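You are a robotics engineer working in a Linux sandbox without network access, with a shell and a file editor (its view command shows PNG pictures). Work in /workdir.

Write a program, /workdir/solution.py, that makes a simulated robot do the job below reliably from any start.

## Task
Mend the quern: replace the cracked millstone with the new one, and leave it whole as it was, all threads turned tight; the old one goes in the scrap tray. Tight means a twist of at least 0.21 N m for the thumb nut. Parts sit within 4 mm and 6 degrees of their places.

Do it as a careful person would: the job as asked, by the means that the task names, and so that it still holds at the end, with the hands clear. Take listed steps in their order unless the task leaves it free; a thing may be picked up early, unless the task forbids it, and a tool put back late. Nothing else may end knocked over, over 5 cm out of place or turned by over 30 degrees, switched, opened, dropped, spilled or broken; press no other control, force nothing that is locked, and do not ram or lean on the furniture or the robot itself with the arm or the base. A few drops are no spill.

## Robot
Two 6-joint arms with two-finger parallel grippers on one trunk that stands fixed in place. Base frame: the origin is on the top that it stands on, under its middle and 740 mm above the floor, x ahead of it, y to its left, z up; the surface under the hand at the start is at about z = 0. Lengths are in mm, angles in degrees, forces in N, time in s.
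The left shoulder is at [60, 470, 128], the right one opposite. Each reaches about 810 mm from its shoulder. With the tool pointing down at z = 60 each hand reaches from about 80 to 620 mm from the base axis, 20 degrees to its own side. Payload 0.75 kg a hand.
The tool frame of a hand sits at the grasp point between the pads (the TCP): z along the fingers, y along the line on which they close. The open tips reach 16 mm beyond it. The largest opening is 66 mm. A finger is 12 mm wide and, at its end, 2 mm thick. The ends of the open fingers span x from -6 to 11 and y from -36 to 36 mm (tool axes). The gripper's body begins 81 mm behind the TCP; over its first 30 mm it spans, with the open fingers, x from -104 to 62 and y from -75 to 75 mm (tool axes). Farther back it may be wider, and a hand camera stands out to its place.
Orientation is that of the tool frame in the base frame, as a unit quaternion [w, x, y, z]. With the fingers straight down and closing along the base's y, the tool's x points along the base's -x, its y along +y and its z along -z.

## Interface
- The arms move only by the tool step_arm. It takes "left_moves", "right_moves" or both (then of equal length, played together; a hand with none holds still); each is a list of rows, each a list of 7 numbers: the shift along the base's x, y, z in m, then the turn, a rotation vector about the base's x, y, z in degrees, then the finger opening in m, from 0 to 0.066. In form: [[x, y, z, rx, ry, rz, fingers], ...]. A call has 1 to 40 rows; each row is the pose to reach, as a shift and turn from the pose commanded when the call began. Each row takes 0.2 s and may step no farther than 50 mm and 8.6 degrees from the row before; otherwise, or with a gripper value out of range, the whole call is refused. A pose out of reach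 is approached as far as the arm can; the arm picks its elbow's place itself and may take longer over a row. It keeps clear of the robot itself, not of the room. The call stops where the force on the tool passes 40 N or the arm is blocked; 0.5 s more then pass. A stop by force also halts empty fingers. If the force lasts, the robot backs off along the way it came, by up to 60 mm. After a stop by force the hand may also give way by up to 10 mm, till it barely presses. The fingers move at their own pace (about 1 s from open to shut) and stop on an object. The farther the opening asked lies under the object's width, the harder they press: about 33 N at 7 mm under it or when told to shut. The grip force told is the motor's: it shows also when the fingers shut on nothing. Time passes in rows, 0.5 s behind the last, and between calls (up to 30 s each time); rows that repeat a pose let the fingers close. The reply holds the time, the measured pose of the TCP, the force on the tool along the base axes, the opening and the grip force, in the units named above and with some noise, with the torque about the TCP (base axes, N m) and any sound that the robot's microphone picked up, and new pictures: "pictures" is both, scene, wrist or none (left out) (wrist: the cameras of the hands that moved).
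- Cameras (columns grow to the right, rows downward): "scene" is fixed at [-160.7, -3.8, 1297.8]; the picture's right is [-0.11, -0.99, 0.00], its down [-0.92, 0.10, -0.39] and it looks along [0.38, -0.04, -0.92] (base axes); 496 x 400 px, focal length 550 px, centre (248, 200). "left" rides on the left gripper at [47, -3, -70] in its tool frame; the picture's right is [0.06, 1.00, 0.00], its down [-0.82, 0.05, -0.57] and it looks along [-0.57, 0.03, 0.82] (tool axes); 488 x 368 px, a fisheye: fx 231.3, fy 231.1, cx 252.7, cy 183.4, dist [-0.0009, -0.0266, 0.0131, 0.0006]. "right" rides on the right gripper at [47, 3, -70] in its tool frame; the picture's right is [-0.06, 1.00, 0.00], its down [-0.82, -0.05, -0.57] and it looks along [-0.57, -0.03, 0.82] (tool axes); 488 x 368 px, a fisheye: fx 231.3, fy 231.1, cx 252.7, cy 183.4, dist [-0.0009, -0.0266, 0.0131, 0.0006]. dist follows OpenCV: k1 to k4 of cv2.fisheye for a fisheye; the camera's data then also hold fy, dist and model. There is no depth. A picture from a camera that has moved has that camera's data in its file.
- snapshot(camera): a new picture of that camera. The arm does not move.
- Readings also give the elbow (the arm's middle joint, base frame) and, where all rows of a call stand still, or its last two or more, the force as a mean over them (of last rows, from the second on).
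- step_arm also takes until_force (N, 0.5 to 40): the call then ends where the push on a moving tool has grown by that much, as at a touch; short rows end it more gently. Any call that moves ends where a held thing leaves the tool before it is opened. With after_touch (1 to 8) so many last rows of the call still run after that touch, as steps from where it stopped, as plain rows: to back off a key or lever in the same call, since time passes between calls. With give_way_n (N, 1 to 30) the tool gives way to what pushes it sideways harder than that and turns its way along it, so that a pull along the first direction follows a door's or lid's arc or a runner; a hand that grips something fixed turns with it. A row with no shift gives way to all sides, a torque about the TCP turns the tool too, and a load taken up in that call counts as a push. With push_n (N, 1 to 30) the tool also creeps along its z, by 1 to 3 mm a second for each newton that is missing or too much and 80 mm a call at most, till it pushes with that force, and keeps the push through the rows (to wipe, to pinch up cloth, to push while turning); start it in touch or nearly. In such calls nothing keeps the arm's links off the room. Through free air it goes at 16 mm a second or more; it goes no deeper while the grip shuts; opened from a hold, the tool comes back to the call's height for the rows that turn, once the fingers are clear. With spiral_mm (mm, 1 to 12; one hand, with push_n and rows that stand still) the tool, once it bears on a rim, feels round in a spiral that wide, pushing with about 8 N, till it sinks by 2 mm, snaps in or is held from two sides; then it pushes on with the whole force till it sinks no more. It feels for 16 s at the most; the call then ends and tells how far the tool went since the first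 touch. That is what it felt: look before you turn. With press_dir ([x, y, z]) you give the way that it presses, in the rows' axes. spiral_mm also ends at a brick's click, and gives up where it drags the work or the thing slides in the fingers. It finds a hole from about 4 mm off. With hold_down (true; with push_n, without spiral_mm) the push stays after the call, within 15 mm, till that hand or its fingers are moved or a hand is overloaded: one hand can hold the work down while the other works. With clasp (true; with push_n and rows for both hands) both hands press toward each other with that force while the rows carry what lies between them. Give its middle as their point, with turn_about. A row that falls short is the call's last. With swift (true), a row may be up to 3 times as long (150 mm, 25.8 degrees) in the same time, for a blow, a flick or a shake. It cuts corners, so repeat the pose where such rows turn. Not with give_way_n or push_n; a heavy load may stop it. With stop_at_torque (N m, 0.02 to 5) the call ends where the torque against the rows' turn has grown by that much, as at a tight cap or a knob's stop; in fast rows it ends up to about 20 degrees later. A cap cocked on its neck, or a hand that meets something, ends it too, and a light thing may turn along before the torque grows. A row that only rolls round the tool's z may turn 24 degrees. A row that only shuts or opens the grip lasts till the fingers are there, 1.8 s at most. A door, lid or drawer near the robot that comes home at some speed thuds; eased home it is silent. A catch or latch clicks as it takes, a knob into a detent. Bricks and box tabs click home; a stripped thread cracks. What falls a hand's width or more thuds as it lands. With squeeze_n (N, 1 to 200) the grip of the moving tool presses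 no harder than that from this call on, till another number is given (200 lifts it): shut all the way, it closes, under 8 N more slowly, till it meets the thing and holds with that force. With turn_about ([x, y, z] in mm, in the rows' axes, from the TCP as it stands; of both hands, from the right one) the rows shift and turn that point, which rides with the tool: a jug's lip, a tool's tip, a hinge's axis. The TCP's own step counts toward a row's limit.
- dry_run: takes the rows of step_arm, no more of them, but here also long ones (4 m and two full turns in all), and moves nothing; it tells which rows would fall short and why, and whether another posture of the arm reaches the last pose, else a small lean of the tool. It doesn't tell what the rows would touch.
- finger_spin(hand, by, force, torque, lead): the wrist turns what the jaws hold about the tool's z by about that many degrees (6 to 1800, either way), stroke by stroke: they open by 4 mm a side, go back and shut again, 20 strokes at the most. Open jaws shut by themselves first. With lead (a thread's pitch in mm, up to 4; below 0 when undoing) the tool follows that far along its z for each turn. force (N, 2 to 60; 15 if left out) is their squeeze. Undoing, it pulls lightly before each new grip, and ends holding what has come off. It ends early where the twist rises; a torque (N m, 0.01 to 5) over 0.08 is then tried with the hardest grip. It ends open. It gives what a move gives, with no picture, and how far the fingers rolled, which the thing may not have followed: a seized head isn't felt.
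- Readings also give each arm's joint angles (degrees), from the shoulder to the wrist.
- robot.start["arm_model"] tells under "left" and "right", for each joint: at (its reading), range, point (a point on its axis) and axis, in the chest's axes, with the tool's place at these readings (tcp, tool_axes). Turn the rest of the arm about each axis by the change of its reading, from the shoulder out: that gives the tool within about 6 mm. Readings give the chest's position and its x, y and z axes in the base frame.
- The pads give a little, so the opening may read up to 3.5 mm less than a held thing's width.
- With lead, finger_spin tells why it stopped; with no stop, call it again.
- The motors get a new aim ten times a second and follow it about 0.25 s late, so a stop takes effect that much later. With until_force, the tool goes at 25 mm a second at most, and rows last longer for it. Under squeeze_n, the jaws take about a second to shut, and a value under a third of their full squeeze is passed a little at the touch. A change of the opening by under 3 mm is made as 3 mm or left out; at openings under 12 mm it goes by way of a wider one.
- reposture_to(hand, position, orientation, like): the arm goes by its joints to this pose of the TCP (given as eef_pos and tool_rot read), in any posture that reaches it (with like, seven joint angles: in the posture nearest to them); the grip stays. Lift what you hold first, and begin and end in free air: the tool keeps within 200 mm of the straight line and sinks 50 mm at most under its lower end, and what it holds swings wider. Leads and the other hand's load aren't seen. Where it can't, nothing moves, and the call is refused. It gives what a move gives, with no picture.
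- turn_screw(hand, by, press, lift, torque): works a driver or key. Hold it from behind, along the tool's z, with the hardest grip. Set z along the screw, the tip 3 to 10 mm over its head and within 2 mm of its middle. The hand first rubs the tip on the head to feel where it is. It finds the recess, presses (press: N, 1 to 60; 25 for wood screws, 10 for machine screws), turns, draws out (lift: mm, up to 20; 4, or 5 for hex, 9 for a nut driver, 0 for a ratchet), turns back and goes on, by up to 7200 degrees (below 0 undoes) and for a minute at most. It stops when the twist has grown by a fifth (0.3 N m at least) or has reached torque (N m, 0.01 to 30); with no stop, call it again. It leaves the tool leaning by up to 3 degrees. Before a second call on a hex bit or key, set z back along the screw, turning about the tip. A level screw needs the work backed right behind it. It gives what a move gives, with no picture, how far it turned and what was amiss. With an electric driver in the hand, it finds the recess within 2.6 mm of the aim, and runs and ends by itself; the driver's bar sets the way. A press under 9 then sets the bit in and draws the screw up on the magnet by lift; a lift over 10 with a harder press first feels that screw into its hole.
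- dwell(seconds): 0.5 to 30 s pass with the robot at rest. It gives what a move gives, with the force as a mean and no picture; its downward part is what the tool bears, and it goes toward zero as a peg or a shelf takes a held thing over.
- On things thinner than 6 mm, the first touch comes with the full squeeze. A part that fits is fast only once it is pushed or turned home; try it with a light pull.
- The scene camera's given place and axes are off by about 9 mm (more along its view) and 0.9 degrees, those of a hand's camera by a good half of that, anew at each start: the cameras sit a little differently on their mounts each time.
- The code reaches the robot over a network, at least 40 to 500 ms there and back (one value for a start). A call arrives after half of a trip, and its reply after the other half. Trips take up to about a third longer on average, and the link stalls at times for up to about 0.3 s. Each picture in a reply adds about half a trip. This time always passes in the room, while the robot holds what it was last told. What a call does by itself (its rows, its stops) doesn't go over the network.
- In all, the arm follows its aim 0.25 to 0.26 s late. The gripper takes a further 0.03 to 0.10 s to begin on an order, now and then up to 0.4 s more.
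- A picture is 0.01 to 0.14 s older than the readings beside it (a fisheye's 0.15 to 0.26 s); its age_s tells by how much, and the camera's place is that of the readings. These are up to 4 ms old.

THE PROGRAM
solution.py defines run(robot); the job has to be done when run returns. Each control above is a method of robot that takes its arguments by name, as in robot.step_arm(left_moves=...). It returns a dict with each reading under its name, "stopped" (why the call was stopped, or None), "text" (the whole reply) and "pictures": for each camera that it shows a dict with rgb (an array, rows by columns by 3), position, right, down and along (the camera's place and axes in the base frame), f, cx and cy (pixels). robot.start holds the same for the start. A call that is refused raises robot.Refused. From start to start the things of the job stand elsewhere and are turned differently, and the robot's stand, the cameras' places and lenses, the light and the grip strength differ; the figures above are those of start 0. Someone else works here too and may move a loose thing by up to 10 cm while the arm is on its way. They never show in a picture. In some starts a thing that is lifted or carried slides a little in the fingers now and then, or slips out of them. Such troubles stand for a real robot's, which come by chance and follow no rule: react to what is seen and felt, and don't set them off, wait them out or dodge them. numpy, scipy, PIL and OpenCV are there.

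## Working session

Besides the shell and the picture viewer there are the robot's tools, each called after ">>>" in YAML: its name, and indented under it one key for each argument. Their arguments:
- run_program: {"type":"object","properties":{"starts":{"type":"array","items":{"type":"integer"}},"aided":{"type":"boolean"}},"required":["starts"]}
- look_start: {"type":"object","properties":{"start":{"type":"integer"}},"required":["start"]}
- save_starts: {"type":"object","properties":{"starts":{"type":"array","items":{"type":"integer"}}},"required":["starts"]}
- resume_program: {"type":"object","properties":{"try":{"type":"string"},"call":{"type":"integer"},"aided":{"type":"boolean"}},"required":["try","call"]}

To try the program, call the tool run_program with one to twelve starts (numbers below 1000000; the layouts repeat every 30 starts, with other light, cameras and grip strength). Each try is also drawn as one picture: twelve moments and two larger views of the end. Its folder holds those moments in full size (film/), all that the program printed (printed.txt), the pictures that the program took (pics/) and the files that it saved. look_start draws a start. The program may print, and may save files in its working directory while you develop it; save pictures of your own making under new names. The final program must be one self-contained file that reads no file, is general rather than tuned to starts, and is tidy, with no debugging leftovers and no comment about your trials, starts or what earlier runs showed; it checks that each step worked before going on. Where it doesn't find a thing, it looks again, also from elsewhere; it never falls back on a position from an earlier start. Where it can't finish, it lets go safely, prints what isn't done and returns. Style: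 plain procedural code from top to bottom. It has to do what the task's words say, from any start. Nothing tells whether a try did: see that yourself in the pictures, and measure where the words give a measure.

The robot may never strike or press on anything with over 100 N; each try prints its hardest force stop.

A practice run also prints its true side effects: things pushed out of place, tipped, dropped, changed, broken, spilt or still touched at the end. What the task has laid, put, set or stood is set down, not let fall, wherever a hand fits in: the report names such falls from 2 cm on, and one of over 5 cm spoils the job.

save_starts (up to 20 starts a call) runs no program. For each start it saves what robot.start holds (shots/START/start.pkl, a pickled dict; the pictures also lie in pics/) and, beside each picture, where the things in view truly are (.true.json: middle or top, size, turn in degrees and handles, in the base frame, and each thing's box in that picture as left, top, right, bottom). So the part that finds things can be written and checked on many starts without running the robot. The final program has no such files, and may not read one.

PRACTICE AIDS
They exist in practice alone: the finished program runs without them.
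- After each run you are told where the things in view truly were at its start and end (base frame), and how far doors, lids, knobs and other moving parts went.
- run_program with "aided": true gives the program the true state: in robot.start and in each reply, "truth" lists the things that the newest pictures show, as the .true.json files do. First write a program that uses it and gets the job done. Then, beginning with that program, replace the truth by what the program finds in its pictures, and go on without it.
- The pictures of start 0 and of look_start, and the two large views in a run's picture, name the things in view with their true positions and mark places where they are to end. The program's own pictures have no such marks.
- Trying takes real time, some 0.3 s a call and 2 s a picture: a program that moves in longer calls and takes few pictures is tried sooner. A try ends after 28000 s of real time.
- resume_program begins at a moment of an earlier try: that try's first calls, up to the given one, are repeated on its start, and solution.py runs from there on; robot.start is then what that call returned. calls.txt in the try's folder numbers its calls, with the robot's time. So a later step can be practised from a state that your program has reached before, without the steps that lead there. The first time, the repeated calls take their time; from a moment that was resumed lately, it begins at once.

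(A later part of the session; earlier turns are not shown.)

```bash
cd /workdir; cat src/f_parts.py
```

```text
# ---------------------------------------------------------------- the parts

def make_grasp(anchor, pad, width, hang, turns=range(0, 360, 15), lean=45, righting=False):
    """A way to hold a part: at its point anchor, by the tool's point pad, across its width.

    The hand may stand at these turns and lean that much, and the part then hangs so far below the TCP.
    A righting grasp is for a part that lies askew."""
    return SimpleNamespace(sites=[pose(anchor) @ spin(turn) for turn in turns], anchor=anchor, pad=np.array(pad, float),
                           width=width, hang=hang, lean=lean, righting=righting, cants=(0,))


def make_rescue(anchor, pad, width, hang, rolls, turns, lean):
    """A righting grasp for the crank, from these directions round its length."""
    grasp = make_grasp(anchor, pad, width, hang, lean=lean, righting=True)
    grasp.sites = [pose(anchor, (roll, 0, 0)) @ spin(turn) for roll in rolls for turn in turns]
    return grasp


def make_flank_grasp(anchor, width, hang, sides):
    """A righting grasp across the thickness of a part, from one of these sides. The pads may cant against its faces."""
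    grasp = make_grasp(anchor, (3, 0, 8), width, hang, lean=15, righting=True)
    grasp.sites = [spin(side) @ pose(anchor, (-90, 0, 0)) @ spin(turn) for side in sides for turn in (0, 180)]
    grasp.cants = (-30, -15, 0, 15, 30)
    return grasp


def make_part(name, solids, marks, tints, period, **handling):
    """marks: points that show its colour; tints: means and spreads of log red/green and log blue/green.

    It is carried in its grasp, and got out of an awkward place in the makeshift one.
    After a fall it may lie turned by one of its tumbles, and is then taken in one of its rescues.
    Going onto the spindle, it may catch and should rest so high over its seat."""
    return SimpleNamespace(name=name, solids=solids, marks=np.array(marks, float), tints=np.array(tints),
                           period=period, at=None, home=None, mounted=False, **handling)


def stacked(*layers):
    """The solids of parts that sit on one axis, each at its height."""
    return [(*solid[:-2], solid[-2] + z, solid[-1] + z) for solids, z in layers for solid in solids]


def make_parts():
    red, face = [(1.25, -0.6, 0.4, 0.7), (0.55, -0.08, 0.22, 0.15)], circle(0, 0, 34, 23, 12)[0]
    bar = np.array([(-70, 0, 14), (-63, 9, 14), (-63, -9, 14), (-55, 0, 14), (-30, 0, 7), (30, 0, 7), (48, 0, 7)])
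    hub, rim = ((0, 0, 37), (3, 0, 6), 26, 48), ((0, 0, 8), (0.3, 0, 12.3), 30, 21)
    stone = dict(grasp=make_grasp(*hub), makeshift=make_grasp(*hub), squeeze=200, heavy=True, spare=28, wobble=4,
                 seat=STONE_SEAT, catch=SPINDLE_TOP - STONE_SEAT, rest=0, tumbles=[(25, 0, 0), (60, 0, 0), (137, 0, 0)],
                 rescues=[make_grasp(*hub, righting=True), make_flank_grasp((0, 30, 11.5), 23, 85, range(0, 360, 15))])
    S.base = make_part("quern base", BASE, circle(0, 0, 72, 26, 12)[0], [(0.6, -0.9, 0.3, 0.5)], 90)
    S.old = make_part("cracked millstone", STONE, face, [(0.2, -0.65, 0.2, 0.3)], 120, **stone)
    S.new = make_part("new millstone", STONE, face, [(-0.02, 0.0, 0.12, 0.15)], 120, **stone)
    S.crank = make_part("crank", CRANK, bar, red, 360, grasp=make_grasp((0, 0, 18.5), (2.5, 0, 0), 30, 26, (0, 180)),
                        makeshift=make_grasp((75.3, 0, 36), (2.5, 0, 7), 19.4, 75, (70, 90, 110, 250, 270, 290)),
                        squeeze=200, heavy=False, spare=10, wobble=2, seat=CRANK_SEAT, catch=8, rest=0,
                        tumbles=[(roll, 0, 0) for roll in (-116, -92, 92, 116)] + [(0, pitch, 0) for pitch in (-20, 20, -168.6)],
                        rescues=[make_rescue((0, 0, 4.5), (2.5, 0, 14), 30, 60, (0, 180), (0, 180), 45),
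                                 make_rescue((75.3, 0, 34), (2.5, 0, 11.5), 19.4, 75, (-90, 90), (90, 270), 15),
                                 make_flank_grasp((0, 11, 4.5), 9, 50, (0, 180))])
    S.nut = make_part("thumb nut", NUT, circle(0, 0, 9.5, 12.5, 8)[0], [(0.28, -1.4, 0.2, 0.7)], 15,
                      grasp=make_grasp(*rim, lean=8), makeshift=make_grasp(*rim), squeeze=20, heavy=False, spare=0,
                      wobble=0.6, seat=NUT_SEAT, catch=SPINDLE_TOP - NUT_SEAT, rest=8.3,
                      tumbles=[(25, 0, 0), (50, 0, 0), (80, 0, 0)], rescues=[make_grasp(*rim, righting=True)])
    S.tray = make_part("scrap tray", TRAY, circle(0, 0, 54, 4, 12)[0], [(0.02, -0.1, 0.12, 0.15)], 90, wobble=0.3, tumbles=[])
    whole = stacked((BASE, 0), (STONE, STONE_SEAT), (CRANK, CRANK_SEAT), (NUT, NUT_SEAT))
    S.whole = make_part("quern", whole, bar + [0, 0, CRANK_SEAT], red, 360)
    S.parts = [S.base, S.old, S.new, S.crank, S.nut, S.tray]


def screens(part):
    """The other parts, which may hide some of this one."""
    return [(p.solids, p.at) for p in S.parts if p is not part and p is not S.tray and p.at is not None]


def track_quern(view, anywhere=True):
    """Follows the quern, which slides easily, with all that sits on it. Tells whether it was seen."""
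    T, sure = refine([view], BASE, S.base.at, [4, 4, 2, 0.2, 0.2, 3], screens(S.base))
    log("quern seen %.2f" % sure, show(T))
    if sure < 0.55 and anywhere:
        guesses = around(view, S.base, S.base.at[:3, 3], 100)
        T, sure = max((T, sure), search(view, S.base, guesses, [8, 8, 2, 0.2, 0.2, 8]), key=lambda fit: fit[1])
    if sure < 0.4:
        return False
    T = pose(T[:3, 3], (0, 0, yaw_of(S.base.at) + wrap(yaw_of(T) - yaw_of(S.base.at), 90)))
    for part in S.parts:
        if part.mounted:
            part.at = T @ inv(S.base.at) @ part.at
    S.base.at = T
    return True


def observe(view, part, spread, radius=0.0, guesses=()):
    """Updates a part's pose from a view; if need be, it tries the guesses and searches that far round."""
    best = refine([view], part.solids, part.at, spread, screens(part))
    if best[1] < 0.65:
        fits = [best] + [refine([view], part.solids, T, spread, screens(part)) for T in guesses]
        fits = [(T, share * min(1, 0.5 + 2.5 * painted(view, part, T))) for T, share in fits]
        if not part.mounted:
            guesses = [part.at, *guesses] + (around(view, part, part.at[:3, 3], radius) if radius else [])
            fits.append(search(view, part, guesses, spread, screens(part), outside_quern))
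        best = max(fits, key=lambda fit: fit[1])
    log(part.name, "seen %.2f" % best[1], show(best[0]), "change", gap(best[0], part.at))
    if best[1] > 0.45:
        part.at = best[0]
    return best[1] > 0.45


def askew(part):
    """Whether a part leans too much to be taken as usual."""
    return tilt_of(part.at) > (12 if part is S.nut else 20)


def skeleton(part):
    """Points along all the edges of a part."""
    return np.vstack([P for solid in part.solids for P, _ in edges(solid, np.array([0, 300, 0]))])


def resting(part, turn):
    """The turn, raised so that the lowest point of the turned part is at height zero."""
    return up(-put(turn, skeleton(part))[:, 2].min()) @ turn


def attitudes_of(part, turn):
    """The attitudes in which a part rests when it has tumbled by that turn."""
    return [spin(side) @ resting(part, pose(turn=turn)) for side in range(0, 360, 15)]


def tilt_stone(view, stone):
    """Finds how a loose stone leans, as it does across the board's edge. Tells whether it was seen."""
    level = pose(put(stone.at, (0, 0, 23)), (0, 0, yaw_of(stone.at)))
    guesses = [stone.at] + [level @ spin(side) @ pose(turn=(tilt, 0, 0)) @ spin(-side) @ up(-23)
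                            for tilt in (7, 14) for side in range(0, 360, 45)]
    fits = [refine([view], STONE[:2], T, [15, 15, 4, 5, 5, 0.1], screens(stone)) for T in guesses]
    T, sure = max(fits, key=lambda fit: fit[1] + 0.06 * (fit is fits[0]))
    log("stone tilt %.2f" % sure, show(T))
    if sure > 0.6:
        stone.at = T
    return sure > 0.6


def turn_stone(view, stone, T):
    """A stone's pose T, turned as its three feed holes and its square show."""
    def score(T):
        P, found, normals, weight = pairs = match(view, STONE[2:], T, 3, screens(stone) + [(STONE[:2], T)])
        return np.sum(weight * np.exp(-(misfit(view.lens, inv(view.at) @ T, pairs) / 1.5) ** 2) - 0.3)

    best = max((T @ spin(angle) for angle in range(0, 360, 4)), key=score)
    fits = [refine([view], STONE, best @ spin(angle), [1, 1, 1, 1, 1, 5], screens(stone), reaches=(4, 3, 2, 2))[0]
            for angle in (0, 120, 240)]
    log("stone turn", [(round(yaw_of(T)), round(score(T), 1)) for T in fits])
    return max(fits, key=score)


def grounded(view, part, T):
    """The pose T of the tumbled crank, whose distance shows poorly, with each end slid along the line of sight
    till it lies on the board or the table, unless something else holds it up."""
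    if part is not S.crank:
        return T
    P, ends = skeleton(part), []
    propped = clearance(put(T, P), part) < 12
    for x in (-70, 70):
        end, low = put(T, (x, 0, 7)), put(T, P[P[:, 0] / x > 0.6])[:, 2].min()
        drop = 0 if propped and low > BOARD_Z + 19 else low - BOARD_Z * (low > 4)
        ends.append(end + (end - view.at[:3, 3]) * drop / (view.at[2, 3] - end[2]))
    swing = np.cross(T[:3, 0], ends[1] - ends[0]) / np.linalg.norm(ends[1] - ends[0])
    return pose(np.mean(ends, 0), np.degrees(swing)) @ pose(-put(T, (0, 0, 7))) @ T


def roll_crank(view, T):
    """The best fit of the tumbled crank among those rolled from T about its length."""
    fits = []
    for angle in range(-48, 49, 12):
        guess = grounded(view, S.crank, T @ pose((0, 0, 4), (angle, 0, 0)) @ up(-4))
        guess, share = refine([view], CRANK, guess, [4] * 6, screens(S.crank))
        fits.append((grounded(view, S.crank, guess), share * min(1, 2.5 * painted(view, S.crank, guess))))
    return max(fits, key=lambda fit: fit[1])


def complete(view, part, fit):
    """Completes the fit of a tumbled part. The crank's bar looks alike at any roll; so does a stone's disc
    at any turn and, but for the dark hub, from below."""
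    T, sure = fit
    if sure < 0.3 or part is S.nut:
        return fit
    if part is S.crank:
        return roll_crank(view, T)
    other = T @ pose((0, 0, 23), (180, 0, 0))
    hub, face = (sample(view, view.rgb, put(other, P)) for P in (circle(0, 0, 8, 42, 12)[0], part.marks))
    if tilt_of(T) > 90 and hub.size and face.size and np.median(hub) < 0.5 * np.median(face):
        T = other
    T = refine([view], STONE[:2], T, [6] * 6, screens(part))[0]
    T, share = refine([view], STONE, turn_stone(view, part, T), [6] * 6, screens(part))
    return T, share * min(1, 2.5 * painted(view, part, T))


def overview():
    """A view from the scene camera, with the hands out of the way."""
    for arm in S.arms.values():
        withdraw(arm)
    return photo()


def board_room(view):
    """A 4 mm grid of points at the board's height, and how far round each the scene camera sees the bare blue board."""
    x, y = np.meshgrid(np.arange(0.0, 600, 4), np.arange(-460.0, 460, 4), indexing="ij")
    P = np.stack([x, y, 0 * x + BOARD_Z], -1)
    pixels = project(view.lens, put(inv(view.at), P))
    colour = cv2.remap(cv2.GaussianBlur(view.rgb, (0, 0), 1), np.float32(pixels), None, cv2.INTER_LINEAR)
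    blue = np.log((colour[..., 2] + 4) / (colour[..., 0] + 4))
    ring = abs(np.linalg.norm(P - S.base.at[:3, 3], axis=2) - 125) < 10
    bare = blue > np.percentile(blue[ring], 70) - 0.2
    bare &= colour[..., 2] > 0.6 * np.median(colour[ring & bare, 2])
    bare = cv2.morphologyEx(np.uint8(bare), cv2.MORPH_CLOSE, np.ones((2, 2)))
    _, labels, stats, middles = cv2.connectedComponentsWithStats(bare)
    bare = bare * ((stats[:, cv2.CC_STAT_AREA] > 300) & (middles[:, 1] > 20))[labels]
    return P, 4 * cv2.distanceTransform(np.pad(bare, 1), cv2.DIST_L2, 5)[1:-1, 1:-1]


def outside_quern(T):
    distance, height = apart(T, S.base.at), T[2, 3] - S.base.at[2, 3]
    return distance > 90 or height > (20 if distance > 45 else 48)


def likeliest(upright, tumbled):
    """The best of the fits; a tumbled one has more freedom to fit, so it has to be clearly better."""
    log("likeliest", [("%.2f" % sure, show(T)) for T, sure in upright + tumbled])
    best = max(upright, key=lambda fit: fit[1])
    return max([best] + [fit for fit in tumbled if fit[1] > best[1] + 0.13], key=lambda fit: fit[1])


def spot(view, part, fallen):
    """The likeliest pose of a loose part within the arms' reach in a view from high up, and how sure it is."""
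    def in_reach(T, slack=0):
        return 70 - slack < T[0, 3] < 520 + slack and abs(T[1, 3]) < 480 + slack

    def seek(attitudes, spread):
        guesses = [T for T in around(view, part, np.array([*centre, BOARD_Z]), radius, attitudes) if in_reach(T, 50)]
        return search(view, part, guesses, spread, allowed=lambda T: in_reach(T) and outside_quern(T))

    centre, radius = ((290, 0), 450) if view.arm is None else (put(view.arm.at, (-110, 0, 0))[:2], 200)
    tumbled = [complete(view, part, seek(attitudes_of(part, turn), [6] * 6)) for turn in part.tumbles if fallen]
    return likeliest([seek(None, [30, 30, 0.1, 0.1, 0.1, 10])], tumbled)


def spot_near(view, part):
    """The likeliest pose of a part that may lie in any way near its last place, or on the quern beside that."""
    def seek(attitudes, spread):
        guesses = [T for place in places for T in around(view, part, *place, attitudes)]
        return search(view, part, guesses, spread, screens(part), outside_quern)

    places, upright = [(np.array([*part.at[:2, 3], BOARD_Z]), 110)], []
    if apart(part.at, S.base.at) < 120:
        track_quern(view)
        places += [(put(S.base.at, (0, 0, z)), 70) for z in LEDGES]
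        if part is S.nut:
            upright.append(search(view, part, [S.base.at @ up(part.seat + z) for z in (0, 4, 8)], [2] * 6, screens(part)))
    tumbled = [complete(view, part, seek(attitudes_of(part, turn), [12] * 6)) for turn in part.tumbles]
    return likeliest(upright + [seek(None, [15, 15, 5, 4, 4, 15])], tumbled)


def open_places(view):
    """The middles of the widest bare patches of the board."""
    (P, room), places = board_room(view), []
    while len(places) < 5 and room.max() > 30:
        places.append(pose(P.reshape(-1, 3)[room.argmax()]))
        room[np.linalg.norm(P - places[-1][:3, 3], axis=2) < 45] = 0
    return places


def free_places(view, arm):
    """A free place on the board for the crank and one for the nut, within the arm's reach."""
    P, room = board_room(view)
    distance = np.linalg.norm(P - S.base.at[:3, 3], axis=2)
    ahead, inward = np.moveaxis((P - arm.points[0])[..., :2] * [1, -np.sign(arm.points[0][1])], 2, 0)
    reach, swing = np.hypot(ahead, inward), np.degrees(np.arctan2(inward, ahead))
    cost = (0.02 * distance + 0.5 * (175 - distance).clip(0) + (reach - 500).clip(0) + (200 - reach).clip(0)
            + (P[..., 0] - 440).clip(0) + (100 - P[..., 0]).clip(0) + 6 * (swing - INWARD + 10).clip(0))
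    options = []
    for yaw in np.arange(0, 180, 15):
        along = spin(yaw)[:2, 0] / 4
        fit = np.min([np.roll(room, np.round(k * along).astype(int), (0, 1)) - margin
                      for k, margin in ((-65, 20), (-30, 15), (0, 28), (30, 15), (65, 20))], 0).clip(None, 25) - cost
        for index in np.argsort(-fit, None)[:200:20]:
            crank = pose(P.reshape(-1, 3)[index], (0, 0, yaw))
            local = put(inv(crank), P)
            beside = np.hypot((abs(local[..., 0]) - 65).clip(0), local[..., 1]) - 20
            nut = (np.minimum(room, beside) - 20).clip(None, 25) - cost
            cramped = 5 * max(0, 12 - clearance(put(crank, [(0, -34, 5), (0, 34, 5)]), S.crank))
            options.append((min(fit.flat[index], nut.max()) + 0.1 * (fit.flat[index] + nut.max()) - cramped, crank,
                            pose(P.reshape(-1, 3)[nut.argmax()])))
    return max(options, key=lambda option: option[0])[1:]
```

```bash
cd /workdir; cat src/g_hands.py
```

```text
# ---------------------------------------------------------------- choosing a hold

def hold_of(part, site, lean=0.0):
    """The tool's pose in the part's frame when it holds it at a site, with the fingertips equally low at any lean."""
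    slant = np.radians(0 if part.grasp.righting else abs(lean))
    dip = 9 * np.sin(slant) - (TIP - part.grasp.pad[2]) * (1 - np.cos(slant))
    return up(dip) @ site @ pose(turn=(0, -lean, 0)) @ DOWN @ pose(-part.grasp.pad)


def backed_off(part, hold, distance):
    """Where the tool stands that far before it takes the part: above it, or back along the fingers if it lies askew."""
    return part.at @ hold @ up(-distance) if part.grasp.righting else up(distance) @ part.at @ hold


def clearance(P, part):
    """The least distance of points from the things that stand round a part."""
    least = 99.0
    for other in S.parts:
        x, y, z = put(inv(other.at), P).T
        for kind, *size in other.solids if other is not part else ():
            if kind in ("box", "slot"):
                aside = np.hypot(x - x.clip(*size[:2]), y - y.clip(*size[2:4]))
            else:
                aside = np.hypot(x - size[0], y - size[1]) - size[2] if len(size) == 5 else np.hypot(x, y) - size[1]
            least = min(least, np.hypot(aside.clip(0), (z - size[-1]).clip(0)).min())
    return least


def over_spindle(at):
    """How far a part at this pose has to rise to be clear of the spindle."""
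    return max(0.0, S.base.at[2, 3] + SPINDLE_TOP - at[2, 3]) if apart(at, S.base.at) < 20 else 0.0


def awkwardness(arm, part, hold, places):
    """How ill a hold suits the places of a part; infinite if the arm lacks the reach or the hand the room."""
    wrist, pitch, room, finger_room = 0.0, 90.0, 99.0, 99.0
    for at in places[::-1]:
        outward = spin(heading(arm, at))[:3, 0] * part.spare
        for T in (pose(outward) @ up(max(25, over_spindle(at) + 16)) @ at @ hold, at @ hold):
            q = joints_for(arm, T, 5)
            if q is None:
                return np.inf
            wrist, pitch = max(wrist, abs(q[5])), min(pitch, q[4])
        hull = put(at @ hold, HAND_HULL)
        room = min(room, clearance(hull, part), hull[:, 2].min() - BOARD_Z)
        if apart(at, S.base.at) > 20:
            finger_room = min(finger_room, clearance(put(at @ hold, FINGER_EDGES), part))
    if min(room, finger_room) < 4:
        return np.inf
    return (10 * max(0, 20 - room) + 10 * max(0, 9 - finger_room) + 0.1 * wrist + 2 * max(0, wrist - 140)
            + 2 * max(0, 30 - pitch))


def righting_hold(arm, part):
    """The best hold on a part that lies askew, with the hand as upright as may be, and how ill it suits."""
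    grasp, options = part.grasp, [(None, np.inf)]
    for site, cant, lean in product(grasp.sites, grasp.cants, range(-grasp.lean, grasp.lean + 1, 15)):
        hold = hold_of(part, site @ pose(turn=(cant, 0, 0)), lean)
        slant = 180 - tilt_of(part.at @ hold)
        if slant < 60:
            options.append((hold, awkwardness(arm, part, hold, [part.at]) + 5 * slant + 0.25 * cant ** 2))
    return min(options, key=lambda option: option[1])


def choose_hold(arm, part, goal):
    """The most upright hold in which the arm can take the part from where it is to the goal, or None."""
    if askew(part) != part.grasp.righting:
        return None
    if askew(part):
        return righting_hold(arm, part)[0]
    for lean in range(0, part.grasp.lean + 1, 4):
        options = [(hold_of(part, site, side * lean), 30 * (side < 0) + 20 * (part is S.crank and abs(yaw_of(site)) > 1))
                   for site in part.grasp.sites for side in ((1, -1) if lean else (1,))]
        costs = [awkwardness(arm, part, hold, [part.at, goal]) + extra for hold, extra in options]
        if min(costs) < np.inf:
            return options[np.argmin(costs)][0]
    return None


def swung(arm, part, place):
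    """The part's pose at a place if the arm only swings it there."""
    return pose(place[:3, 3], (0, 0, yaw_of(part.at) + heading(arm, place) - heading(arm, part.at)))


def best_turn(arm, place, angles):
    """The place, turned by that one of the angles which suits the held part best."""
    return min((place @ spin(angle) for angle in angles), key=lambda at: awkwardness(arm, arm.load, inv(arm.held), [at]))


# ---------------------------------------------------------------- picking and placing

def holds(arm, part):
    return -4 < arm.width - part.grasp.width < 2 + 0.4 * max(part.grasp.cants)


def height_of(part):
    """How far a part stands above its seat on the quern."""
    return part.at[2, 3] - S.base.at[2, 3] - part.seat


def look_at(arm, part, radius=0.0):
    """Updates a part's pose, and the quern's if the part sits on it, from the hand's camera."""
    view = photo(arm)
    if part.mounted:
        if not track_quern(view):
            return False
        part.at = pose((*S.base.at[:2, 3], part.at[2, 3]), (0, 0, yaw_of(part.at)))
        lifted, turned = [up(z) @ part.at for z in (-8, -4, 4, 8)], [part.at @ spin(a) for a in range(8, part.period, 8)]
        return any(observe(view, part, [0.7, 0.7, 3, 0.3, 0.3, 4], guesses=guesses) for guesses in (lifted, turned))
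    if askew(part):
        seen = observe(view, part, [6] * 6, guesses=[part.at @ pose(turn=(a, 0, 0)) for a in (-24, -12, 12, 24)])
        part.at = grounded(view, part, part.at)
        return seen
    seen = observe(view, part, [15, 15, 3, part.wobble, part.wobble, 15], radius)
    if radius and part.solids is STONE:
        seen |= tilt_stone(view, part)
        if seen and part is S.new:
            part.at = turn_stone(view, part, part.at)
    return seen


def nearest_arm(part):
    return min(S.arms.values(), key=lambda arm: stretch(arm, part.at))


def lookouts():
    """Views of the work, one after another: from the scene camera, and from each hand at several places."""
    yield overview()
    for arm in S.arms.values():
        for x, y in LOOKOUTS:
            travel(arm, leaned(arm, aim(arm, (x, y * np.sign(arm.points[0][1]), 250))))
            yield photo(arm)
        yield overview()


def find_again(part, fallen=False):
    """Looks all round for a lost part, till it is seen well, and takes the best sighting."""
    best = part.at, 0.0
    for view in lookouts():
        sighting = (None, float(track_quern(view))) if part.mounted else spot(view, part, fallen)
        best = max(best, sighting, key=lambda fit: fit[1])
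        if best[1] > 0.6:
            break
    for arm in S.arms.values():
        withdraw(arm)
    if best[1] < 0.42:
        raise Stuck(f"the {part.name} was not found")
    if not part.mounted:
        part.at = best[0]


def survey(arm, part, enough):
    """Looks from above for a loose part round its last place. Tells whether it was seen so well."""
    near = apart(part.at, S.base.at) < 120
    target = np.array([*(part.at[:2, 3] + S.base.at[:2, 3]) / 2, 70] if near else [*part.at[:2, 3], BOARD_Z])
    T = viewpoint(arm, target, 0, 0, 0, 150, 220 if near else 160)
    if T is None:
        return False
    travel(arm, T)
    T, sure = spot_near(photo(arm), part)
    if sure > enough:
        part.at, part.mounted = T, part is S.nut and apart(T, S.base.at) < 4 and tilt_of(T) < 12
    return sure > enough


def search_for(arm, part):
    """Finds a part that is not where it was taken to be."""
    if part.mounted:
        find_again(part)
    elif not survey(arm, part, 0.6):
        find_again(part, fallen=True)
        looker = nearest_arm(part)
        survey(looker, part, 0.5)
        if looker is not arm:
            withdraw(looker)


def close_in(arm, part, hold):
    """Brings the open fingers round the part by sight. Tells whether they got there."""
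    for _ in range(4):
        settle(arm, part.at @ hold, 0.9, 1.3, 5)
        if not look_at(arm, part):
            return False
        error = gap(part.at @ hold, arm.at)
        if np.hypot(*error[:2]) < 1.4 and -2 - 1.5 * part.heavy < error[2] < 2 and np.linalg.norm(error[3:]) < 2.5:
            return True
        if np.linalg.norm(error) > 10:
            break
    return False


def take(arm, part):
    """Notes that the hand holds the part."""
    part.home = None if part.mounted else part.at
    arm.load, arm.held, part.mounted = part, inv(arm.at) @ part.at, False
    return True


def square_up(arm):
    """Notes that canted pads have turned the held part till it lies flat on them."""
    cant, pads = np.degrees(np.arctan(arm.held[2, 2] / arm.held[1, 2])), pose(arm.load.grasp.pad)
    arm.held = pads @ pose(turn=(-cant, 0, 0)) @ inv(pads) @ arm.held
    arm.load.at = arm.at @ arm.held


def pick(arm, part, place):
    """Finds the part with the hand's camera and grips it in a way that suits the goal which place() gives.

    Tells whether there is such a way."""
    if part is S.nut and part.mounted:
        return unscrew(arm)
    for _ in range(6):
        arm.fingers, expected = JAWS, part.at
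        hold = choose_hold(arm, part, place())
        hold = choose_hold(arm, part, part.at) if hold is None else hold
        if hold is None:
            return False
        travel(arm, leaned(arm, backed_off(part, hold, 45 if part.mounted else 85)))
        if not look_at(arm, part, 120):
            search_for(arm, part)
            continue
        if apart(part.at, expected) > 25:
            continue
        hold, expected = choose_hold(arm, part, place()), part.at
        if hold is None:
            return False
        if np.linalg.norm(gap(part.at @ hold, arm.at)[3:]) > 25:
            glide(arm, leaned(arm, backed_off(part, hold, 45 if part.mounted else 85)))
        glide(arm, backed_off(part, hold, 35 if askew(part) else 25), 15)
        seen = look_at(arm, part, 10) and np.linalg.norm(gap(part.at, expected)) < 15
        if not seen or joints_for(arm, backed_off(part, hold, 4)) is None:
            continue
        glide(arm, backed_off(part, hold, 4), 8)
        if close_in(arm, part, hold):
            grip(arm, 0, part.squeeze)
            if holds(arm, part):
                return take(arm, part)
            grip(arm, JAWS)
        glide(arm, leaned(arm, arm.at @ up(-40) if part.grasp.righting else up(40) @ arm.at), 15)
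    raise Stuck(f"the {part.name} could not be gripped")


def check_load(arm, view=None):
    """Makes sure that the hand still holds its part and, from a view, finds how it sits in the fingers."""
    part = arm.load
    if not holds(arm, part):
        arm.load = None
        raise Slipped(part.name)
    if any(part.grasp.cants) and arm.width < part.grasp.width + 3:
        square_up(arm)
    if view is None:
        return
    pads = arm.at @ up(10)
    slid = [up(-drop) @ pads @ pose((x, 0, 0), (0, tip, 0)) @ inv(pads) @ part.at for drop in (0, 4, 8, -4)
            for x, tip in ((0, 0), (-4, 0), (4, 0), (0, -7), (0, 7), (0, -15), (0, 15), (0, -25), (0, 25))]
    slid += [part.at @ spin(turn) for turn in (-10, -5, 5, 10)]
    if observe(view, part, [2, 2, 2, part.wobble, part.wobble, 3], guesses=slid):
        arm.held = inv(arm.at) @ part.at


def lift(arm, height=20.0):
    """Raises the held part straight up, step by step, till it is clear of its support."""
    start, height = arm.at, max(height, over_spindle(arm.load.at) + 8)
    for _ in range(16):
        risen = arm.at[2, 3] - start[2, 3]
        if risen > height:
            return check_load(arm, photo(arm))
        glide(arm, leaned(arm, up(min(risen + (10 if risen < 3 else 20), height + 6)) @ start), 6)
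        check_load(arm)
    raise Stuck(f"the {arm.load.name} does not lift")


def lower(arm, goal, depth):
    """Lowers the held part to the goal, and that far past it. Tells whether it came to bear on something."""
    T, free, lag, eased = goal @ inv(arm.held), None, 0.0, lead(arm)
    for _ in range(40):
        above = arm.at[2, 3] - T[2, 3]
        if above < -depth:
            break
        stride = np.clip(0.7 * (above - 5), 3, 20)
        glide(arm, up(above - stride) @ T, max(4, stride / 3))
        check_load(arm)
        sunk = above - (arm.at[2, 3] - T[2, 3])
        lag = lag + stride - sunk if sunk < 0.4 * stride else 0.0
        if lag > 7 or free is not None and arm.force[2] > free + 6.5:
            send(arm, [arm.q] * 2, offset=eased)
            return True
        if not lag:
            free, eased = arm.force[2] if free is None else (free + arm.force[2]) / 2, lead(arm)
    return False


def release(arm):
    """Opens the fingers and takes them up off the part."""
    arm.load = None
    grip(arm, JAWS)
    glide(arm, leaned(arm, up(45) @ arm.at), 15)


def set_down(arm, goal):
    """Stands the held part on a level place. Tells whether it did; if something is in the way, it keeps it."""
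    part = arm.load
    travel(arm, leaned(arm, up(30 if part.heavy else 60) @ goal @ inv(arm.held)))
    check_load(arm, photo(arm))
    for _ in range(2):
        lower(arm, leaned(arm, goal @ inv(arm.held)) @ arm.held, 15)
        check_load(arm, photo(arm))
        if part.at[2, 3] < goal[2, 3] + 8:
            release(arm)
            return look_at(arm, part, 40)
    lift(arm, 30)
    return False


# ---------------------------------------------------------------- onto the spindle

def seat_of(part):
    """Where a part belongs on the quern as that stands now."""
    if part is S.crank:
        turn = wrap(yaw_of(S.new.at) - yaw_of(S.base.at), 90)
        return pose((*S.new.at[:2, 3], S.base.at[2, 3] + CRANK_SEAT), (0, 0, yaw_of(S.base.at) + turn))
    return S.base.at @ up(part.seat) @ spin(yaw_of(part.at) - yaw_of(S.base.at) if part is S.nut else 0)


def seated(part):
    """Whether a part rests on the spindle at its height and turned as it belongs."""
    turn = wrap(yaw_of(part.at) - yaw_of(seat_of(part)))
    return part.mounted and abs(height_of(part) - part.rest) < 3.2 and abs(turn) < 4.5


def regard(arm):
    """Finds from one picture how the held part sits in the fingers and where the quern stands."""
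    view = photo(arm)
    check_load(arm, view)
    seen = track_quern(view, arm.load is not S.new or apart(S.new.at, S.base.at) > 40)
    if seen and arm.load is S.crank:
        observe(view, S.new, [0.7, 0.7, 0.3, 0.3, 0.3, 0.5])
    return seen


def step_aside(arm, T):
    """The pose T, moved so that the camera sees past the held stone, as far as the shoulder bears that."""
    for distance in (70, 50, 30):
        aside = pose(T[:3, 0] * [-distance, -distance, 0]) @ T
        q = joints_for(arm, aside)
        if q is not None and lever(arm, q) < BURDEN:
            return aside
    return T


def survey_seat(arm):
    """Looks past the held part at the quern, then brings the part over the spindle."""
    part = arm.load
    for _ in range(4):
        T, expected = up(SPINDLE_TOP - part.seat + 14) @ seat_of(part) @ inv(arm.held), S.base.at
        travel(arm, aim(arm, T[:3, 3]) if part is S.nut else step_aside(arm, T) if part is S.new else T)
        if not regard(arm):
            track_quern(overview())
        elif apart(S.base.at, expected) < 15:
            return travel(arm, up(SPINDLE_TOP - part.seat + 14) @ seat_of(part) @ inv(arm.held), 15)
    raise Stuck("the quern was not found")


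def hover(arm, height, across):
    """Holds the part that high over its seat, in line with the spindle, by sight."""
    part = arm.load
    for _ in range(4):
        settle(arm, up(height) @ seat_of(part) @ inv(arm.held), across, 2.0, 6)
        regard(arm)
        error = gap(up(height) @ seat_of(part), part.at)
        log("hover", error)
        if np.hypot(*error[:2]) < 1.5 * across and np.linalg.norm(error[3:]) < 1.5:
            return


def feel(arm):
    """Lets the robot feel for the fit with a small spiral, pressing straight down."""
    send(arm, [arm.q] * 2, push_n=5, spiral_mm=3, press_dir=[0, 0, -1])
    check_load(arm)


def slip_on(arm):
    """Slips the held part down the spindle till it rests. Tells whether it got there."""
    part = arm.load
    tip, passed = SPINDLE_TOP - part.seat, (part.catch + max(part.rest, part.catch - 10)) / 2
    if part.catch < tip - 5:
        hover(arm, tip + 6, 1.0)
        lower(arm, up(part.catch + 8) @ seat_of(part), 0)
    hover(arm, part.catch + 6, 0.6)
    for attempt in range(3):
        bears = lower(arm, up(part.catch) @ seat_of(part), 12)
        if not bears:
            lower(arm, up(part.rest) @ seat_of(part), 12)
        regard(arm)
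        log("slip_on", attempt, bears, height_of(part)); tr("millstone", "quern crank", "thumb nut", "quern base")
        if height_of(part) < part.rest + 3.2:
            return True
        if height_of(part) > passed and attempt < 2:
            feel(arm)
    return False


def mount(arm):
    """Puts the held part on the spindle. Tells whether it sits there; if it does not fit, the hand keeps it."""
    part = arm.load
    survey_seat(arm)
    if not slip_on(arm):
        lift(arm, 5)
        return False
    part.mounted = True
    release(arm)
    part.at = up(part.rest) @ seat_of(part) if part is not S.new else pose(seat_of(part)[:3, 3], (0, 0, yaw_of(part.at)))
    return look_at(arm, part) and seated(part)


# ---------------------------------------------------------------- the thread

def nut_hold(arm):
    """The hold on the mounted nut with the wrist as it stands."""
    upright = pose(S.nut.at[:3, 3]) @ hold_of(S.nut, pose(S.nut.grasp.anchor) @ spin(yaw_of(arm.at) + 180))
    T = leaned(arm, upright)
    return inv(S.nut.at) @ pose(put(upright, S.nut.grasp.pad) - put(T, S.nut.grasp.pad)) @ T


def grip_nut(arm, wrist, squeeze):
    """Rolls the open hand to that wrist angle and grips the nut on the spindle."""
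    arm.fingers = NUT_JAWS
    for _ in range(6):
        above = up(25) @ S.nut.at @ nut_hold(arm)
        if apart(arm.at, above) > 6:
            travel(arm, aim(arm, above[:3, 3]))
            align_command(arm)
            if not look_at(arm, S.nut):
                find_again(S.nut)
            continue
        if abs(wrist - rolled(arm)) > 5:
            over_crank = arm.at[2, 3] - TIP - S.base.at[2, 3] - NUT_SEAT
            if over_crank < 10:
                glide(arm, up(12 - over_crank) @ arm.at, 6)
            roll(arm, wrist - rolled(arm))
        if close_in(arm, S.nut, nut_hold(arm)):
            grip(arm, 0, squeeze)
            if holds(arm, S.nut):
                return
            grip(arm, NUT_JAWS)
        glide(arm, up(25) @ arm.at, 15)
        if not look_at(arm, S.nut):
            find_again(S.nut)
    raise Stuck("the thumb nut could not be gripped")


def unscrew(arm):
    """Undoes the nut stroke by stroke till a light pull takes it off the thread. The hand keeps it."""
    for _ in range(14):
        grip_nut(arm, -STROKE, S.nut.squeeze)
        height, held = height_of(S.nut), inv(arm.at) @ S.nut.at
        roll(arm, STROKE - rolled(arm))
        log("stroke from", height); tr("thumb nut", "quern base")
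        if height > S.nut.rest - 1.2 and holds(arm, S.nut):
            here, free = arm.at, lead(arm)
            glide(arm, up(9) @ here, 4)
            if holds(arm, S.nut) and arm.at[2, 3] - here[2, 3] > 1.5 and arm.force[2] > -8:
                S.nut.at = arm.at @ held
                return take(arm, S.nut)
            send(arm, [arm.q] * 2, offset=free)
        grip(arm, NUT_JAWS)
    raise Stuck("the thumb nut does not come off")


def pull_tight(arm):
    """Turns the seated nut on by small steps. Tells whether it has borne the full twist."""
    for _ in range(20):
        if not holds(arm, S.nut) or rolled(arm) < -STROKE - 6:
            break
        if arm.twist > TIGHT:
            return True
        roll(arm, -1.5)
    return False


def screw_down(arm):
    """Turns the nut down stroke by stroke, and tight, pressing lightly so that the thread does not lift the quern."""
    align_command(arm)
    for _ in range(16):
        seated = height_of(S.nut) < 1.2
        grip_nut(arm, STROKE / 2 if seated else STROKE, 200 if height_of(S.nut) < 3.5 else S.nut.squeeze)
        height = height_of(S.nut)
        glide(arm, up(-3) @ arm.at, 4)
        stopped = roll(arm, -STROKE - rolled(arm), 5 if height < 3.2 else 20, stop_at_torque=SEATED)["stopped"]
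        tight = stopped and height < 3.2 and pull_tight(arm)
        log("stroke from", height, stopped, tight, arm.twist); tr("thumb nut", "quern base")
        grip(arm, NUT_JAWS)
        if stopped:
            glide(arm, up(22) @ arm.at, 15)
            align_command(arm)
            if look_at(arm, S.nut) and tight and height_of(S.nut) < 2:
                return
    raise Stuck("the thumb nut does not go tight")
```

```bash
cd /workdir; cat src/h_job.py; cat t23.py; cat t20.py
```

```text
# ---------------------------------------------------------------- the job

def prepare(robot):
    """Calibrates the arms and finds the quern, the new stone and the tray."""
    S.robot, S.scene_fix, S.eye = robot, np.eye(4), robot.start["pictures"]["scene"]["position"]
    make_parts()
    S.arms = {hand: make_arm(hand, robot.start) for hand in HANDS}
    for arm in S.arms.values():
        withdraw(arm)
        align_command(arm)
    calibrate()
    for part in (S.old, S.crank, S.nut):
        part.at, part.mounted = S.base.at @ up(part.seat), True
    find_again(S.new)
    find_again(S.tray)


def work_with(arm):
    for other in S.arms.values():
        if other is not arm:
            withdraw(other)


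def fetch_fallen(arm, part):
    """Finds a part that has left the fingers: on the spindle, or wherever it has fallen."""
    grip(arm, JAWS)
    fell, part.mounted = part.at, part is not S.nut and apart(part.at, S.base.at) < 20
    glide(arm, leaned(arm, up(30) @ arm.at), 15)
    if part.mounted:
        part.at = pose(put(S.base.at, (0, 0, part.seat)), (0, 0, yaw_of(fell)))
        part.mounted = look_at(arm, part)
    if not part.mounted:
        part.at = pose((*fell[:2, 3], BOARD_Z))
        search_for(arm, part)


def tipping_turns(arm):
    """Attitudes from which the held part tips upright when it is let go; the upturned crank first tips onto its side."""
    hanging = pose(turn=rotvec((DOWN @ arm.held)[:3, :3]))
    if arm.load is S.crank and tilt_of(hanging) > 140:
        return [pose(turn=(roll, 0, 0)) for roll in (-134, -128, -122, 122, 128, 134)]
    axis = np.cross(hanging[:3, 2], (0, 0, 1))
    return [pose(turn=axis / (np.linalg.norm(axis) + 1e-9) * max(0, tilt_of(hanging) - tilt)) @ hanging
            for tilt in (0, 15, 30, 34, 38, 42, 48, 54)]


def tipping_pose(arm, places):
    """How to stand the held part on one of the places, leaning as little as the hand allows."""
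    part, hold, points, options = arm.load, inv(arm.held), skeleton(arm.load), [(np.inf, None)]
    for turn in [resting(part, turn) for turn in tipping_turns(arm)]:
        for place, angle in product(places, range(0, 360, 15)):
            goal = place @ spin(angle) @ turn
            footprint = np.vstack([put(goal, points), put(place @ spin(angle), points)]) * [1, 1, 0]
            room = clearance(footprint, part)
            if room > 8:
                cost = 10 * max(0, 30 - room) + 20 * tilt_of(turn) + 0.4 * apart(place, part.at)
                options.append((cost + awkwardness(arm, part, hold, [up(8) @ goal]), goal))
    cost, goal = min(options, key=lambda option: option[0])
    if cost == np.inf:
        raise Stuck(f"the {part.name} cannot be set upright")
    return goal


def set_right(part):
    """Takes up a part that lies askew, with the arm and the grasp that suit best, and tips it upright on a free place."""
    usual, options = part.grasp, []
    for arm in S.arms.values():
        for part.grasp in part.rescues:
            options.append((righting_hold(arm, part)[1] + 0.2 * stretch(arm, part.at), arm, part.grasp))
    cost, arm, part.grasp = min(options, key=lambda option: option[0])
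    log("set_right", [(round(c) if c < np.inf else c, a.name, g.width) for c, a, g in options])
    if cost == np.inf:
        raise Stuck(f"the {part.name} cannot be taken from where it lies")
    places = open_places(overview())
    if part.at[2, 3] < BOARD_Z + 25:
        places.append(pose((*part.at[:2, 3], BOARD_Z)))
    with suppress(Slipped):
        if pick(arm, part, lambda: part.at):
            lift(arm, 30)
            goal = tipping_pose(arm, places)
            log("tip at", show(goal), "hand", show(goal @ inv(arm.held)))
            travel(arm, leaned(arm, up(30) @ goal @ inv(arm.held)))
            lower(arm, goal, 20)
            arm.load = None
            grip(arm, arm.width + 20)
            glide(arm, arm.at @ up(-45), 10)
    part.grasp = usual
    fetch_fallen(arm, part)


def rearrange(arm, part, goal):
    """Puts a loose part down anew, because the arm cannot take it to the goal as it lies.

    The crank or the nut goes to a free place; a stone is turned so that the arm only has to swing it."""
    if part.mounted or part.grasp is part.makeshift:
        raise Stuck(f"the {part.name} cannot be taken from where it lies")
    usual, part.grasp = part.grasp, part.makeshift
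    if part.heavy:
        turned = part.at @ spin(yaw_of(goal) - yaw_of(swung(arm, part, goal)))
        shift(arm, part, lambda: turned, lambda arm: set_down(arm, turned))
    else:
        park(nearest_arm(part), part, free_places(overview(), arm)[part is S.nut])
    part.grasp = usual


def shift(arm, part, place, deliver):
    """Takes a part to the goal that place() gives and deliver() reaches; fetches it again if that fails."""
    work_with(arm)
    for _ in range(10):
        try:
            if arm.load is None:
                if not pick(arm, part, place):
                    if askew(part):
                        set_right(part)
                    else:
                        rearrange(arm, part, place())
                    work_with(arm)
                    continue
                lift(arm)
            elif over_spindle(part.at) > 0:
                lift(arm)
            if deliver(arm):
                return
            if arm.load is None:
                fetch_fallen(arm, part)
        except Slipped:
            print(f"The {part.name} slipped out of the fingers; looking for it.")
            fetch_fallen(arm, part)
        if deliver is mount and seated(part):
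            return
    raise Stuck(f"the {part.name} could not be put in its place")


def park(arm, part, place):
    """Lays the crank or the nut aside on the board."""
    def deliver(arm):
        nonlocal place
        if set_down(arm, best_turn(arm, place, range(0, 360, 180 if part is S.crank else 15))):
            return True
        place = free_places(overview(), arm)[part is S.nut]
        return False

    def goal():
        near = swung(arm, part, place)
        return near if part is S.nut else place @ spin(180 * (abs(wrap(yaw_of(near) - yaw_of(place))) > 90))

    shift(arm, part, goal, deliver)


def in_tray():
    x, y, z = put(inv(S.tray.at), S.old.at[:3, 3])
    return max(abs(x), abs(y)) < 24 and z < 12 and tilt_of(S.old.at) < 10


def scrap(arm):
    """Brings the stone over the tray, makes sure that the tray is still there, and stands the stone in it."""
    def goal():
        return best_turn(arm, S.tray.at @ up(4), range(0, 360, 15))

    travel(arm, leaned(arm, up(30) @ goal() @ inv(arm.held)))
    view = photo(arm)
    check_load(arm, view)
    T, sure = refine([view], TRAY, S.tray.at, [3, 3, 2, 0.3, 0.3, 3], screens(S.tray))
    log("tray check %.2f" % sure, show(T), gap(T, S.tray.at))
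    if sure < 0.75 or apart(T, S.tray.at) > 9:
        find_again(S.tray)
    if set_down(arm, goal()):
        return look_at(arm, S.tray, 120) and in_tray()
    find_again(S.tray)
    return False


def take_off_nut():
    arm = nearest_arm(S.base)
    S.crank_place, nut_place = free_places(overview(), arm)
    park(arm, S.nut, nut_place)


def take_off_crank():
    park(nearest_arm(S.base), S.crank, S.crank_place)


def scrap_old_stone():
    arm = nearest_arm(S.tray)
    shift(arm, S.old, lambda: swung(arm, S.old, S.tray.at @ up(4)), scrap)


def fit_new_stone():
    shift(nearest_arm(S.new), S.new, lambda: seat_of(S.new), mount)


def fit_crank():
    shift(nearest_arm(S.base), S.crank, lambda: seat_of(S.crank), mount)


def fit_nut():
    arm = nearest_arm(S.base)
    shift(arm, S.nut, lambda: swung(arm, S.nut, seat_of(S.nut)), mount)
    screw_down(arm)


def put_back(arm):
    """Stands the held part where it was picked up or, if it came off the quern, on what is under it."""
    part = arm.load
    if part.home is not None:
        lift(arm, 5)
        set_down(arm, part.home)
    if arm.load is not None:
        lower(arm, pose((*part.at[:2, 3], BOARD_Z), (0, 0, yaw_of(part.at))), 20)


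def let_go():
    """Sets down whatever a hand still holds and takes both hands clear."""
    for arm in S.arms.values():
        try:
            if arm.load is not None:
                put_back(arm)
        except (Stuck, Slipped, S.robot.Refused) as trouble:
            print(f"The {arm.name} hand could not set its load down: {trouble}.")
        try:
            arm.load = None
            grip(arm, JAWS)
            withdraw(arm)
        except (Stuck, S.robot.Refused) as trouble:
            print(f"The {arm.name} hand could not be taken clear: {trouble}.")


STEPS = [("take off the thumb nut", take_off_nut), ("take off the crank", take_off_crank),
         ("put the cracked stone in the scrap tray", scrap_old_stone), ("fit the new stone", fit_new_stone),
         ("fit the crank", fit_crank), ("fit and tighten the thumb nut", fit_nut)]


def run(robot):
    done = 0
    try:
        prepare(robot)
        for _, action in STEPS:
            action()
            done += 1
        print("The quern is mended.")
    except (Stuck, robot.Refused) as trouble:
        print(f"Stopped: {trouble}. Not done: " + "; ".join(name for name, _ in STEPS[done:]) + ".")
    let_go()
from hx import *
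class R: f=sys.stdout
V=pickle.load(open('runs/095_start120/views.pkl','rb')); v=V[0]; make_parts(); S.robot=R
print(v.at[:3,3])
guesses = around(v, S.whole, np.array([300, 0, BOARD_Z]), 190)
T,s=search(v, S.whole, guesses, [30, 30, 0.1, 0.1, 0.1, 10]); print(show(T),s,painted(v,S.whole,T))
T2,s=search(v, S.whole, [pose((311,-5,11),(0,0,-48))], [30, 30, 0.1, 0.1, 0.1, 10]); print(show(T2),s,painted(v,S.whole,T2))
a=draw(v,[(outline(v,S.whole.solids,T)[1],(0,255,0))],2)
V=pickle.load(open('runs/095_start121/views.pkl','rb')); v=V[-1]
b=draw(v,[],2)
cv2.imwrite('v/a.png',np.hstack([a[:736],b]))
from hx import *
import time
class R: f=sys.stdout
def case(run, n, name, at=None):
    V=pickle.load(open(f'runs/{run}/views.pkl','rb')); v=min(V,key=lambda v:abs(v.n-n)); make_parts(); S.robot=R
    for p in S.parts: p.at,p.mounted=v.state[p.name]
    part=getattr(S,name); part.mounted=False
    t=time.time(); print('==',run,v.n)
    T,sure=spot_near(v,part) if v.arm else spot(v,part,True)
    print('->',show(T),round(sure,2),'t',round(time.time()-t,1))
for a in sys.argv[1:]:
    r,n,p=a.split(':'); case(os.path.basename(__import__('glob').glob('runs/'+r+'*')[0]),int(n),p)
```

```bash
cd /workdir; cat hx.py; cat stub.py; cat ed.py; ls runs | tail -60; ls shots 2>/dev/null | head -50; nproc
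```

```text
"""dev harness: logging proxy, checkpoints, truth comparison"""
import sys, pickle, time, copy, os
sys.path.insert(0, '/workdir')
import numpy as np
import core
from core import *
np.set_printoptions(precision=1, suppress=True, linewidth=200)
class Proxy:
    def __init__(s, robot):
        s.r = robot; s.start = robot.start; s.Refused = robot.Refused; s.n = 0; s.log = []; s.T = {}; s.f = open('log.txt', 'w'); s.last = robot.start; s.t0 = time.time(); s.cpu = time.process_time()
        s.note(robot.start)
    def note(s, r):
        for t in r.get('truth') or []: s.T[t['name']] = t
    def __getattr__(s, name):
        def f(**kw):
            r = getattr(s.r, name)(**kw); s.n += 1; s.note(r)
            if 'time' in r: s.last = r
            s.log.append((s.n, name, kw, dict(r)))
            h = 'left' if 'left_moves' in kw or kw.get('hand') == 'left' else 'right' if 'right_moves' in kw or kw.get('hand') == 'right' else None
            line = f"{s.n} {name} t={r.get('time')} " + ' '.join(f'{k}={v}' for k, v in kw.items() if not k.endswith('_moves') and k not in ('pictures', 'position', 'orientation'))
            if h:
                a = copy.copy(S.arms[h]); read_arm(a, r)
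                line += f" {h[0]} rows={len(kw.get(h+'_moves', []))} at={a.at[:3,3]} tilt={gap(a.at, spin(yaw_of(a.at)+180)@DOWN)[3:5]} j7={a.q[5]:.1f} F={r[h+'_wrist_force']} T={r[h+'_torque']} w={r[h+'_grip_width']}/{r[h+'_grip_force']}"
            if r.get('stopped'): line += ' STOPPED ' + r['stopped']
            for l in r['text'].split('\n'):
                k = l.split(':')[0]
                if not (k.startswith(('time', 'stops so far', 'chest', 'left_', 'right_', 'taken', 'stopped')) or 'joints allow' in k): line += ' # ' + l
            print(line, file=s.f, flush=True)
            return r
        return f
def log(*a):
    print('   ', *a, file=S.robot.f, flush=True)
def say(*a):
    print(*a); log(*a)
def tr(*names):
    for n in names:
        t = S.robot.T.get(n)
        if t: log('truth', n, t['centre'], 'yaw', t['yaw'], 'tilt', t['tilt'])
def save(name):
    d = {k: v for k, v in S.__dict__.items() if k != 'robot'}
    pickle.dump((S.robot.n, d), open(f'ck_{name}.pkl', 'wb')); say('CHECKPOINT', name, S.robot.n)
def load(robot, path):
    n, d = pickle.load(open('/workdir/runs/' + path, 'rb')); S.__dict__.update(d); S.robot = Proxy(robot); S.robot.n = n
def finish():
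    pickle.dump((S.robot.start, S.robot.log), open('log.pkl', 'wb'))
    say('calls', S.robot.n, 'real', round(time.time() - S.robot.t0), 'cpu', round(time.process_time() - S.robot.cpu))
def show(T): return f"{T[:3,3]} yaw {yaw_of(T):.1f} tilt {tilt_of(T):.1f}"
def draw(view, items, scale=3):
    im = cv2.resize(view.rgb[:, :, ::-1].copy(), None, fx=scale, fy=scale, interpolation=cv2.INTER_CUBIC).clip(0,255)
    im = (255*(im/255.)**0.7).astype(np.uint8)
    m=cv2.resize(view.clear,None,fx=scale,fy=scale,interpolation=cv2.INTER_NEAREST)
    cv2.drawContours(im,cv2.findContours(m,cv2.RETR_LIST,cv2.CHAIN_APPROX_NONE)[0],-1,(255,0,255),1)
    for px, col in items:
        for x, y in px:
            if abs(x) < 2000 and abs(y) < 2000: cv2.circle(im, (int(round((x+.5)*scale-.5)), int(round((y+.5)*scale-.5))), 1, col, -1)
    return im
core.log = log; core.show = show; core.say = say; core.tr = tr; core.save = save
VIEWS = []
_photo = core.photo
def photo(arm=None):
    v = _photo(arm); v.n = S.robot.n; v.state = {p.name: (None if p.at is None else p.at.copy(), p.mounted) for p in S.parts}; v.tool = None if arm is None else arm.at.copy()
    VIEWS.append(v); return v
core.photo = photo
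_finish = finish
def finish():
    pickle.dump([copy.copy(v) for v in VIEWS], open('views.pkl', 'wb')); _finish()

def reload_parts():
    old = {p.name: p for p in S.parts}; make_parts()
    for p in S.parts: p.at, p.mounted = old[p.name].at, old[p.name].mounted
    for a in S.arms.values():
        if a.load is not None: a.load = [p for p in S.parts if p.name == a.load.name][0]
_observe = core.observe
def observe(view, part, *a, **k):
    r = _observe(view, part, *a, **k); view.after = {p.name: (None if p.at is None else p.at.copy(), p.mounted) for p in S.parts}; return r
core.observe = observe

ALL = ('quern base', 'millstone', 'cracked millstone', 'quern crank', 'thumb nut', 'scrap tray')
def devrun(robot, ck=None, first=0, before=None):
    try:
        if ck:
            load(robot, ck); reload_parts()
            if before: before()
        else:
            prepare(Proxy(robot)); log([(a.offsets, a.mount[:3, 3]) for a in S.arms.values()], show(S.base.at)); tr(*ALL); save('0')
        for k, (name, action) in enumerate(STEPS):
            if k >= first:
                action(); tr(*ALL); save(str(k + 1))
        say('mended')
        let_go()
    finally:
        finish()

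def resync():
    """after resuming in the middle of a step: take the arms as they stand"""
    call('dwell', seconds=0.5)
    for a in S.arms.values():
        a.command, a.slack, a.load = a.q - [0, 0.4, 0.2, 0, 0, 0], SLACK / 2, None
        a.fingers = min(66, a.width)
        align_command(a)
def choose(robot, table):
    t = robot.dwell(seconds=0.5)['time']
    def when(run, n): return float([l.split()[1] for l in open(f'/workdir/runs/{run}/calls.txt') if l.split()[0] == str(n)][0])
    run, n, k, before = min(table, key=lambda e: abs(when(e[0], e[1]) + 1 - t))
    print('resuming', run, n, k)
    devrun(robot, f'{run}/ck_{k}.pkl', k, before)

_fetch = core.fetch_fallen
def fetch_fallen(arm, part):
    S.fallen = (arm.name, part.name); save('fall%d' % S.robot.n); tr(*ALL); _fetch(arm, part); log('fetched', part.name, show(part.at), part.mounted); tr(*ALL)
core.fetch_fallen = fetch_fallen
def refetch():
    arm, part = S.arms[S.fallen[0]], [p for p in S.parts if p.name == S.fallen[1]][0]
    _fetch(arm, part); log('fetched', part.name, show(part.at), part.mounted); tr(*ALL)
import sys; sys.path.insert(0, '/workdir')
from hx import *
def run(robot): devrun(robot)
def sub(f,a,b,n=1):
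    f='/workdir/src/'+f+'.py'
    s=open(f).read(); assert s.count(a)>=1,(f,a); assert n==0 or s.count(a)==n,(f,a,s.count(a)); open(f,'w').write(s.replace(a,b))
def cut(f,a,b,new):
    f='/workdir/src/'+f+'.py'
    s=open(f).read(); i=s.index(a); j=s.index(b,i) if b else len(s); open(f,'w').write(s[:i]+new+s[j:])
058_start93
058_start94
059_start94
060_start94
061_start70
062_start70
063_start70
064_start70
065_start70
066_start70
067_start70
068_start70
069_start70
070_start70
071_start70
072_start70
073_start70
074_start70
075_start70
076_start70
077_start70
078_start70
079_start70
080_start70
081_start70
082_start70
083_start70
084_start70
085_start94
086_start94
087_start70
088_start94
089_start94
090_start100
090_start96
090_start97
090_start98
090_start99
091_start101
091_start102
091_start103
091_start104
091_start105
091_start106
091_start107
091_start108
091_start109
091_start124
092_start100
092_start102
092_start107
092_start109
092_start124
093_start124
094_start124
095_start120
095_start121
095_start122
095_start123
095_start125
0
1
10
11
12
13
14
15
16
17
18
19
2
3
30
31
32
33
34
35
36
37
38
39
4
40
41
42
43
44
45
46
47
48
49
5
6
60
61
62
63
64
65
66
67
68
69
7
70
71
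2
```

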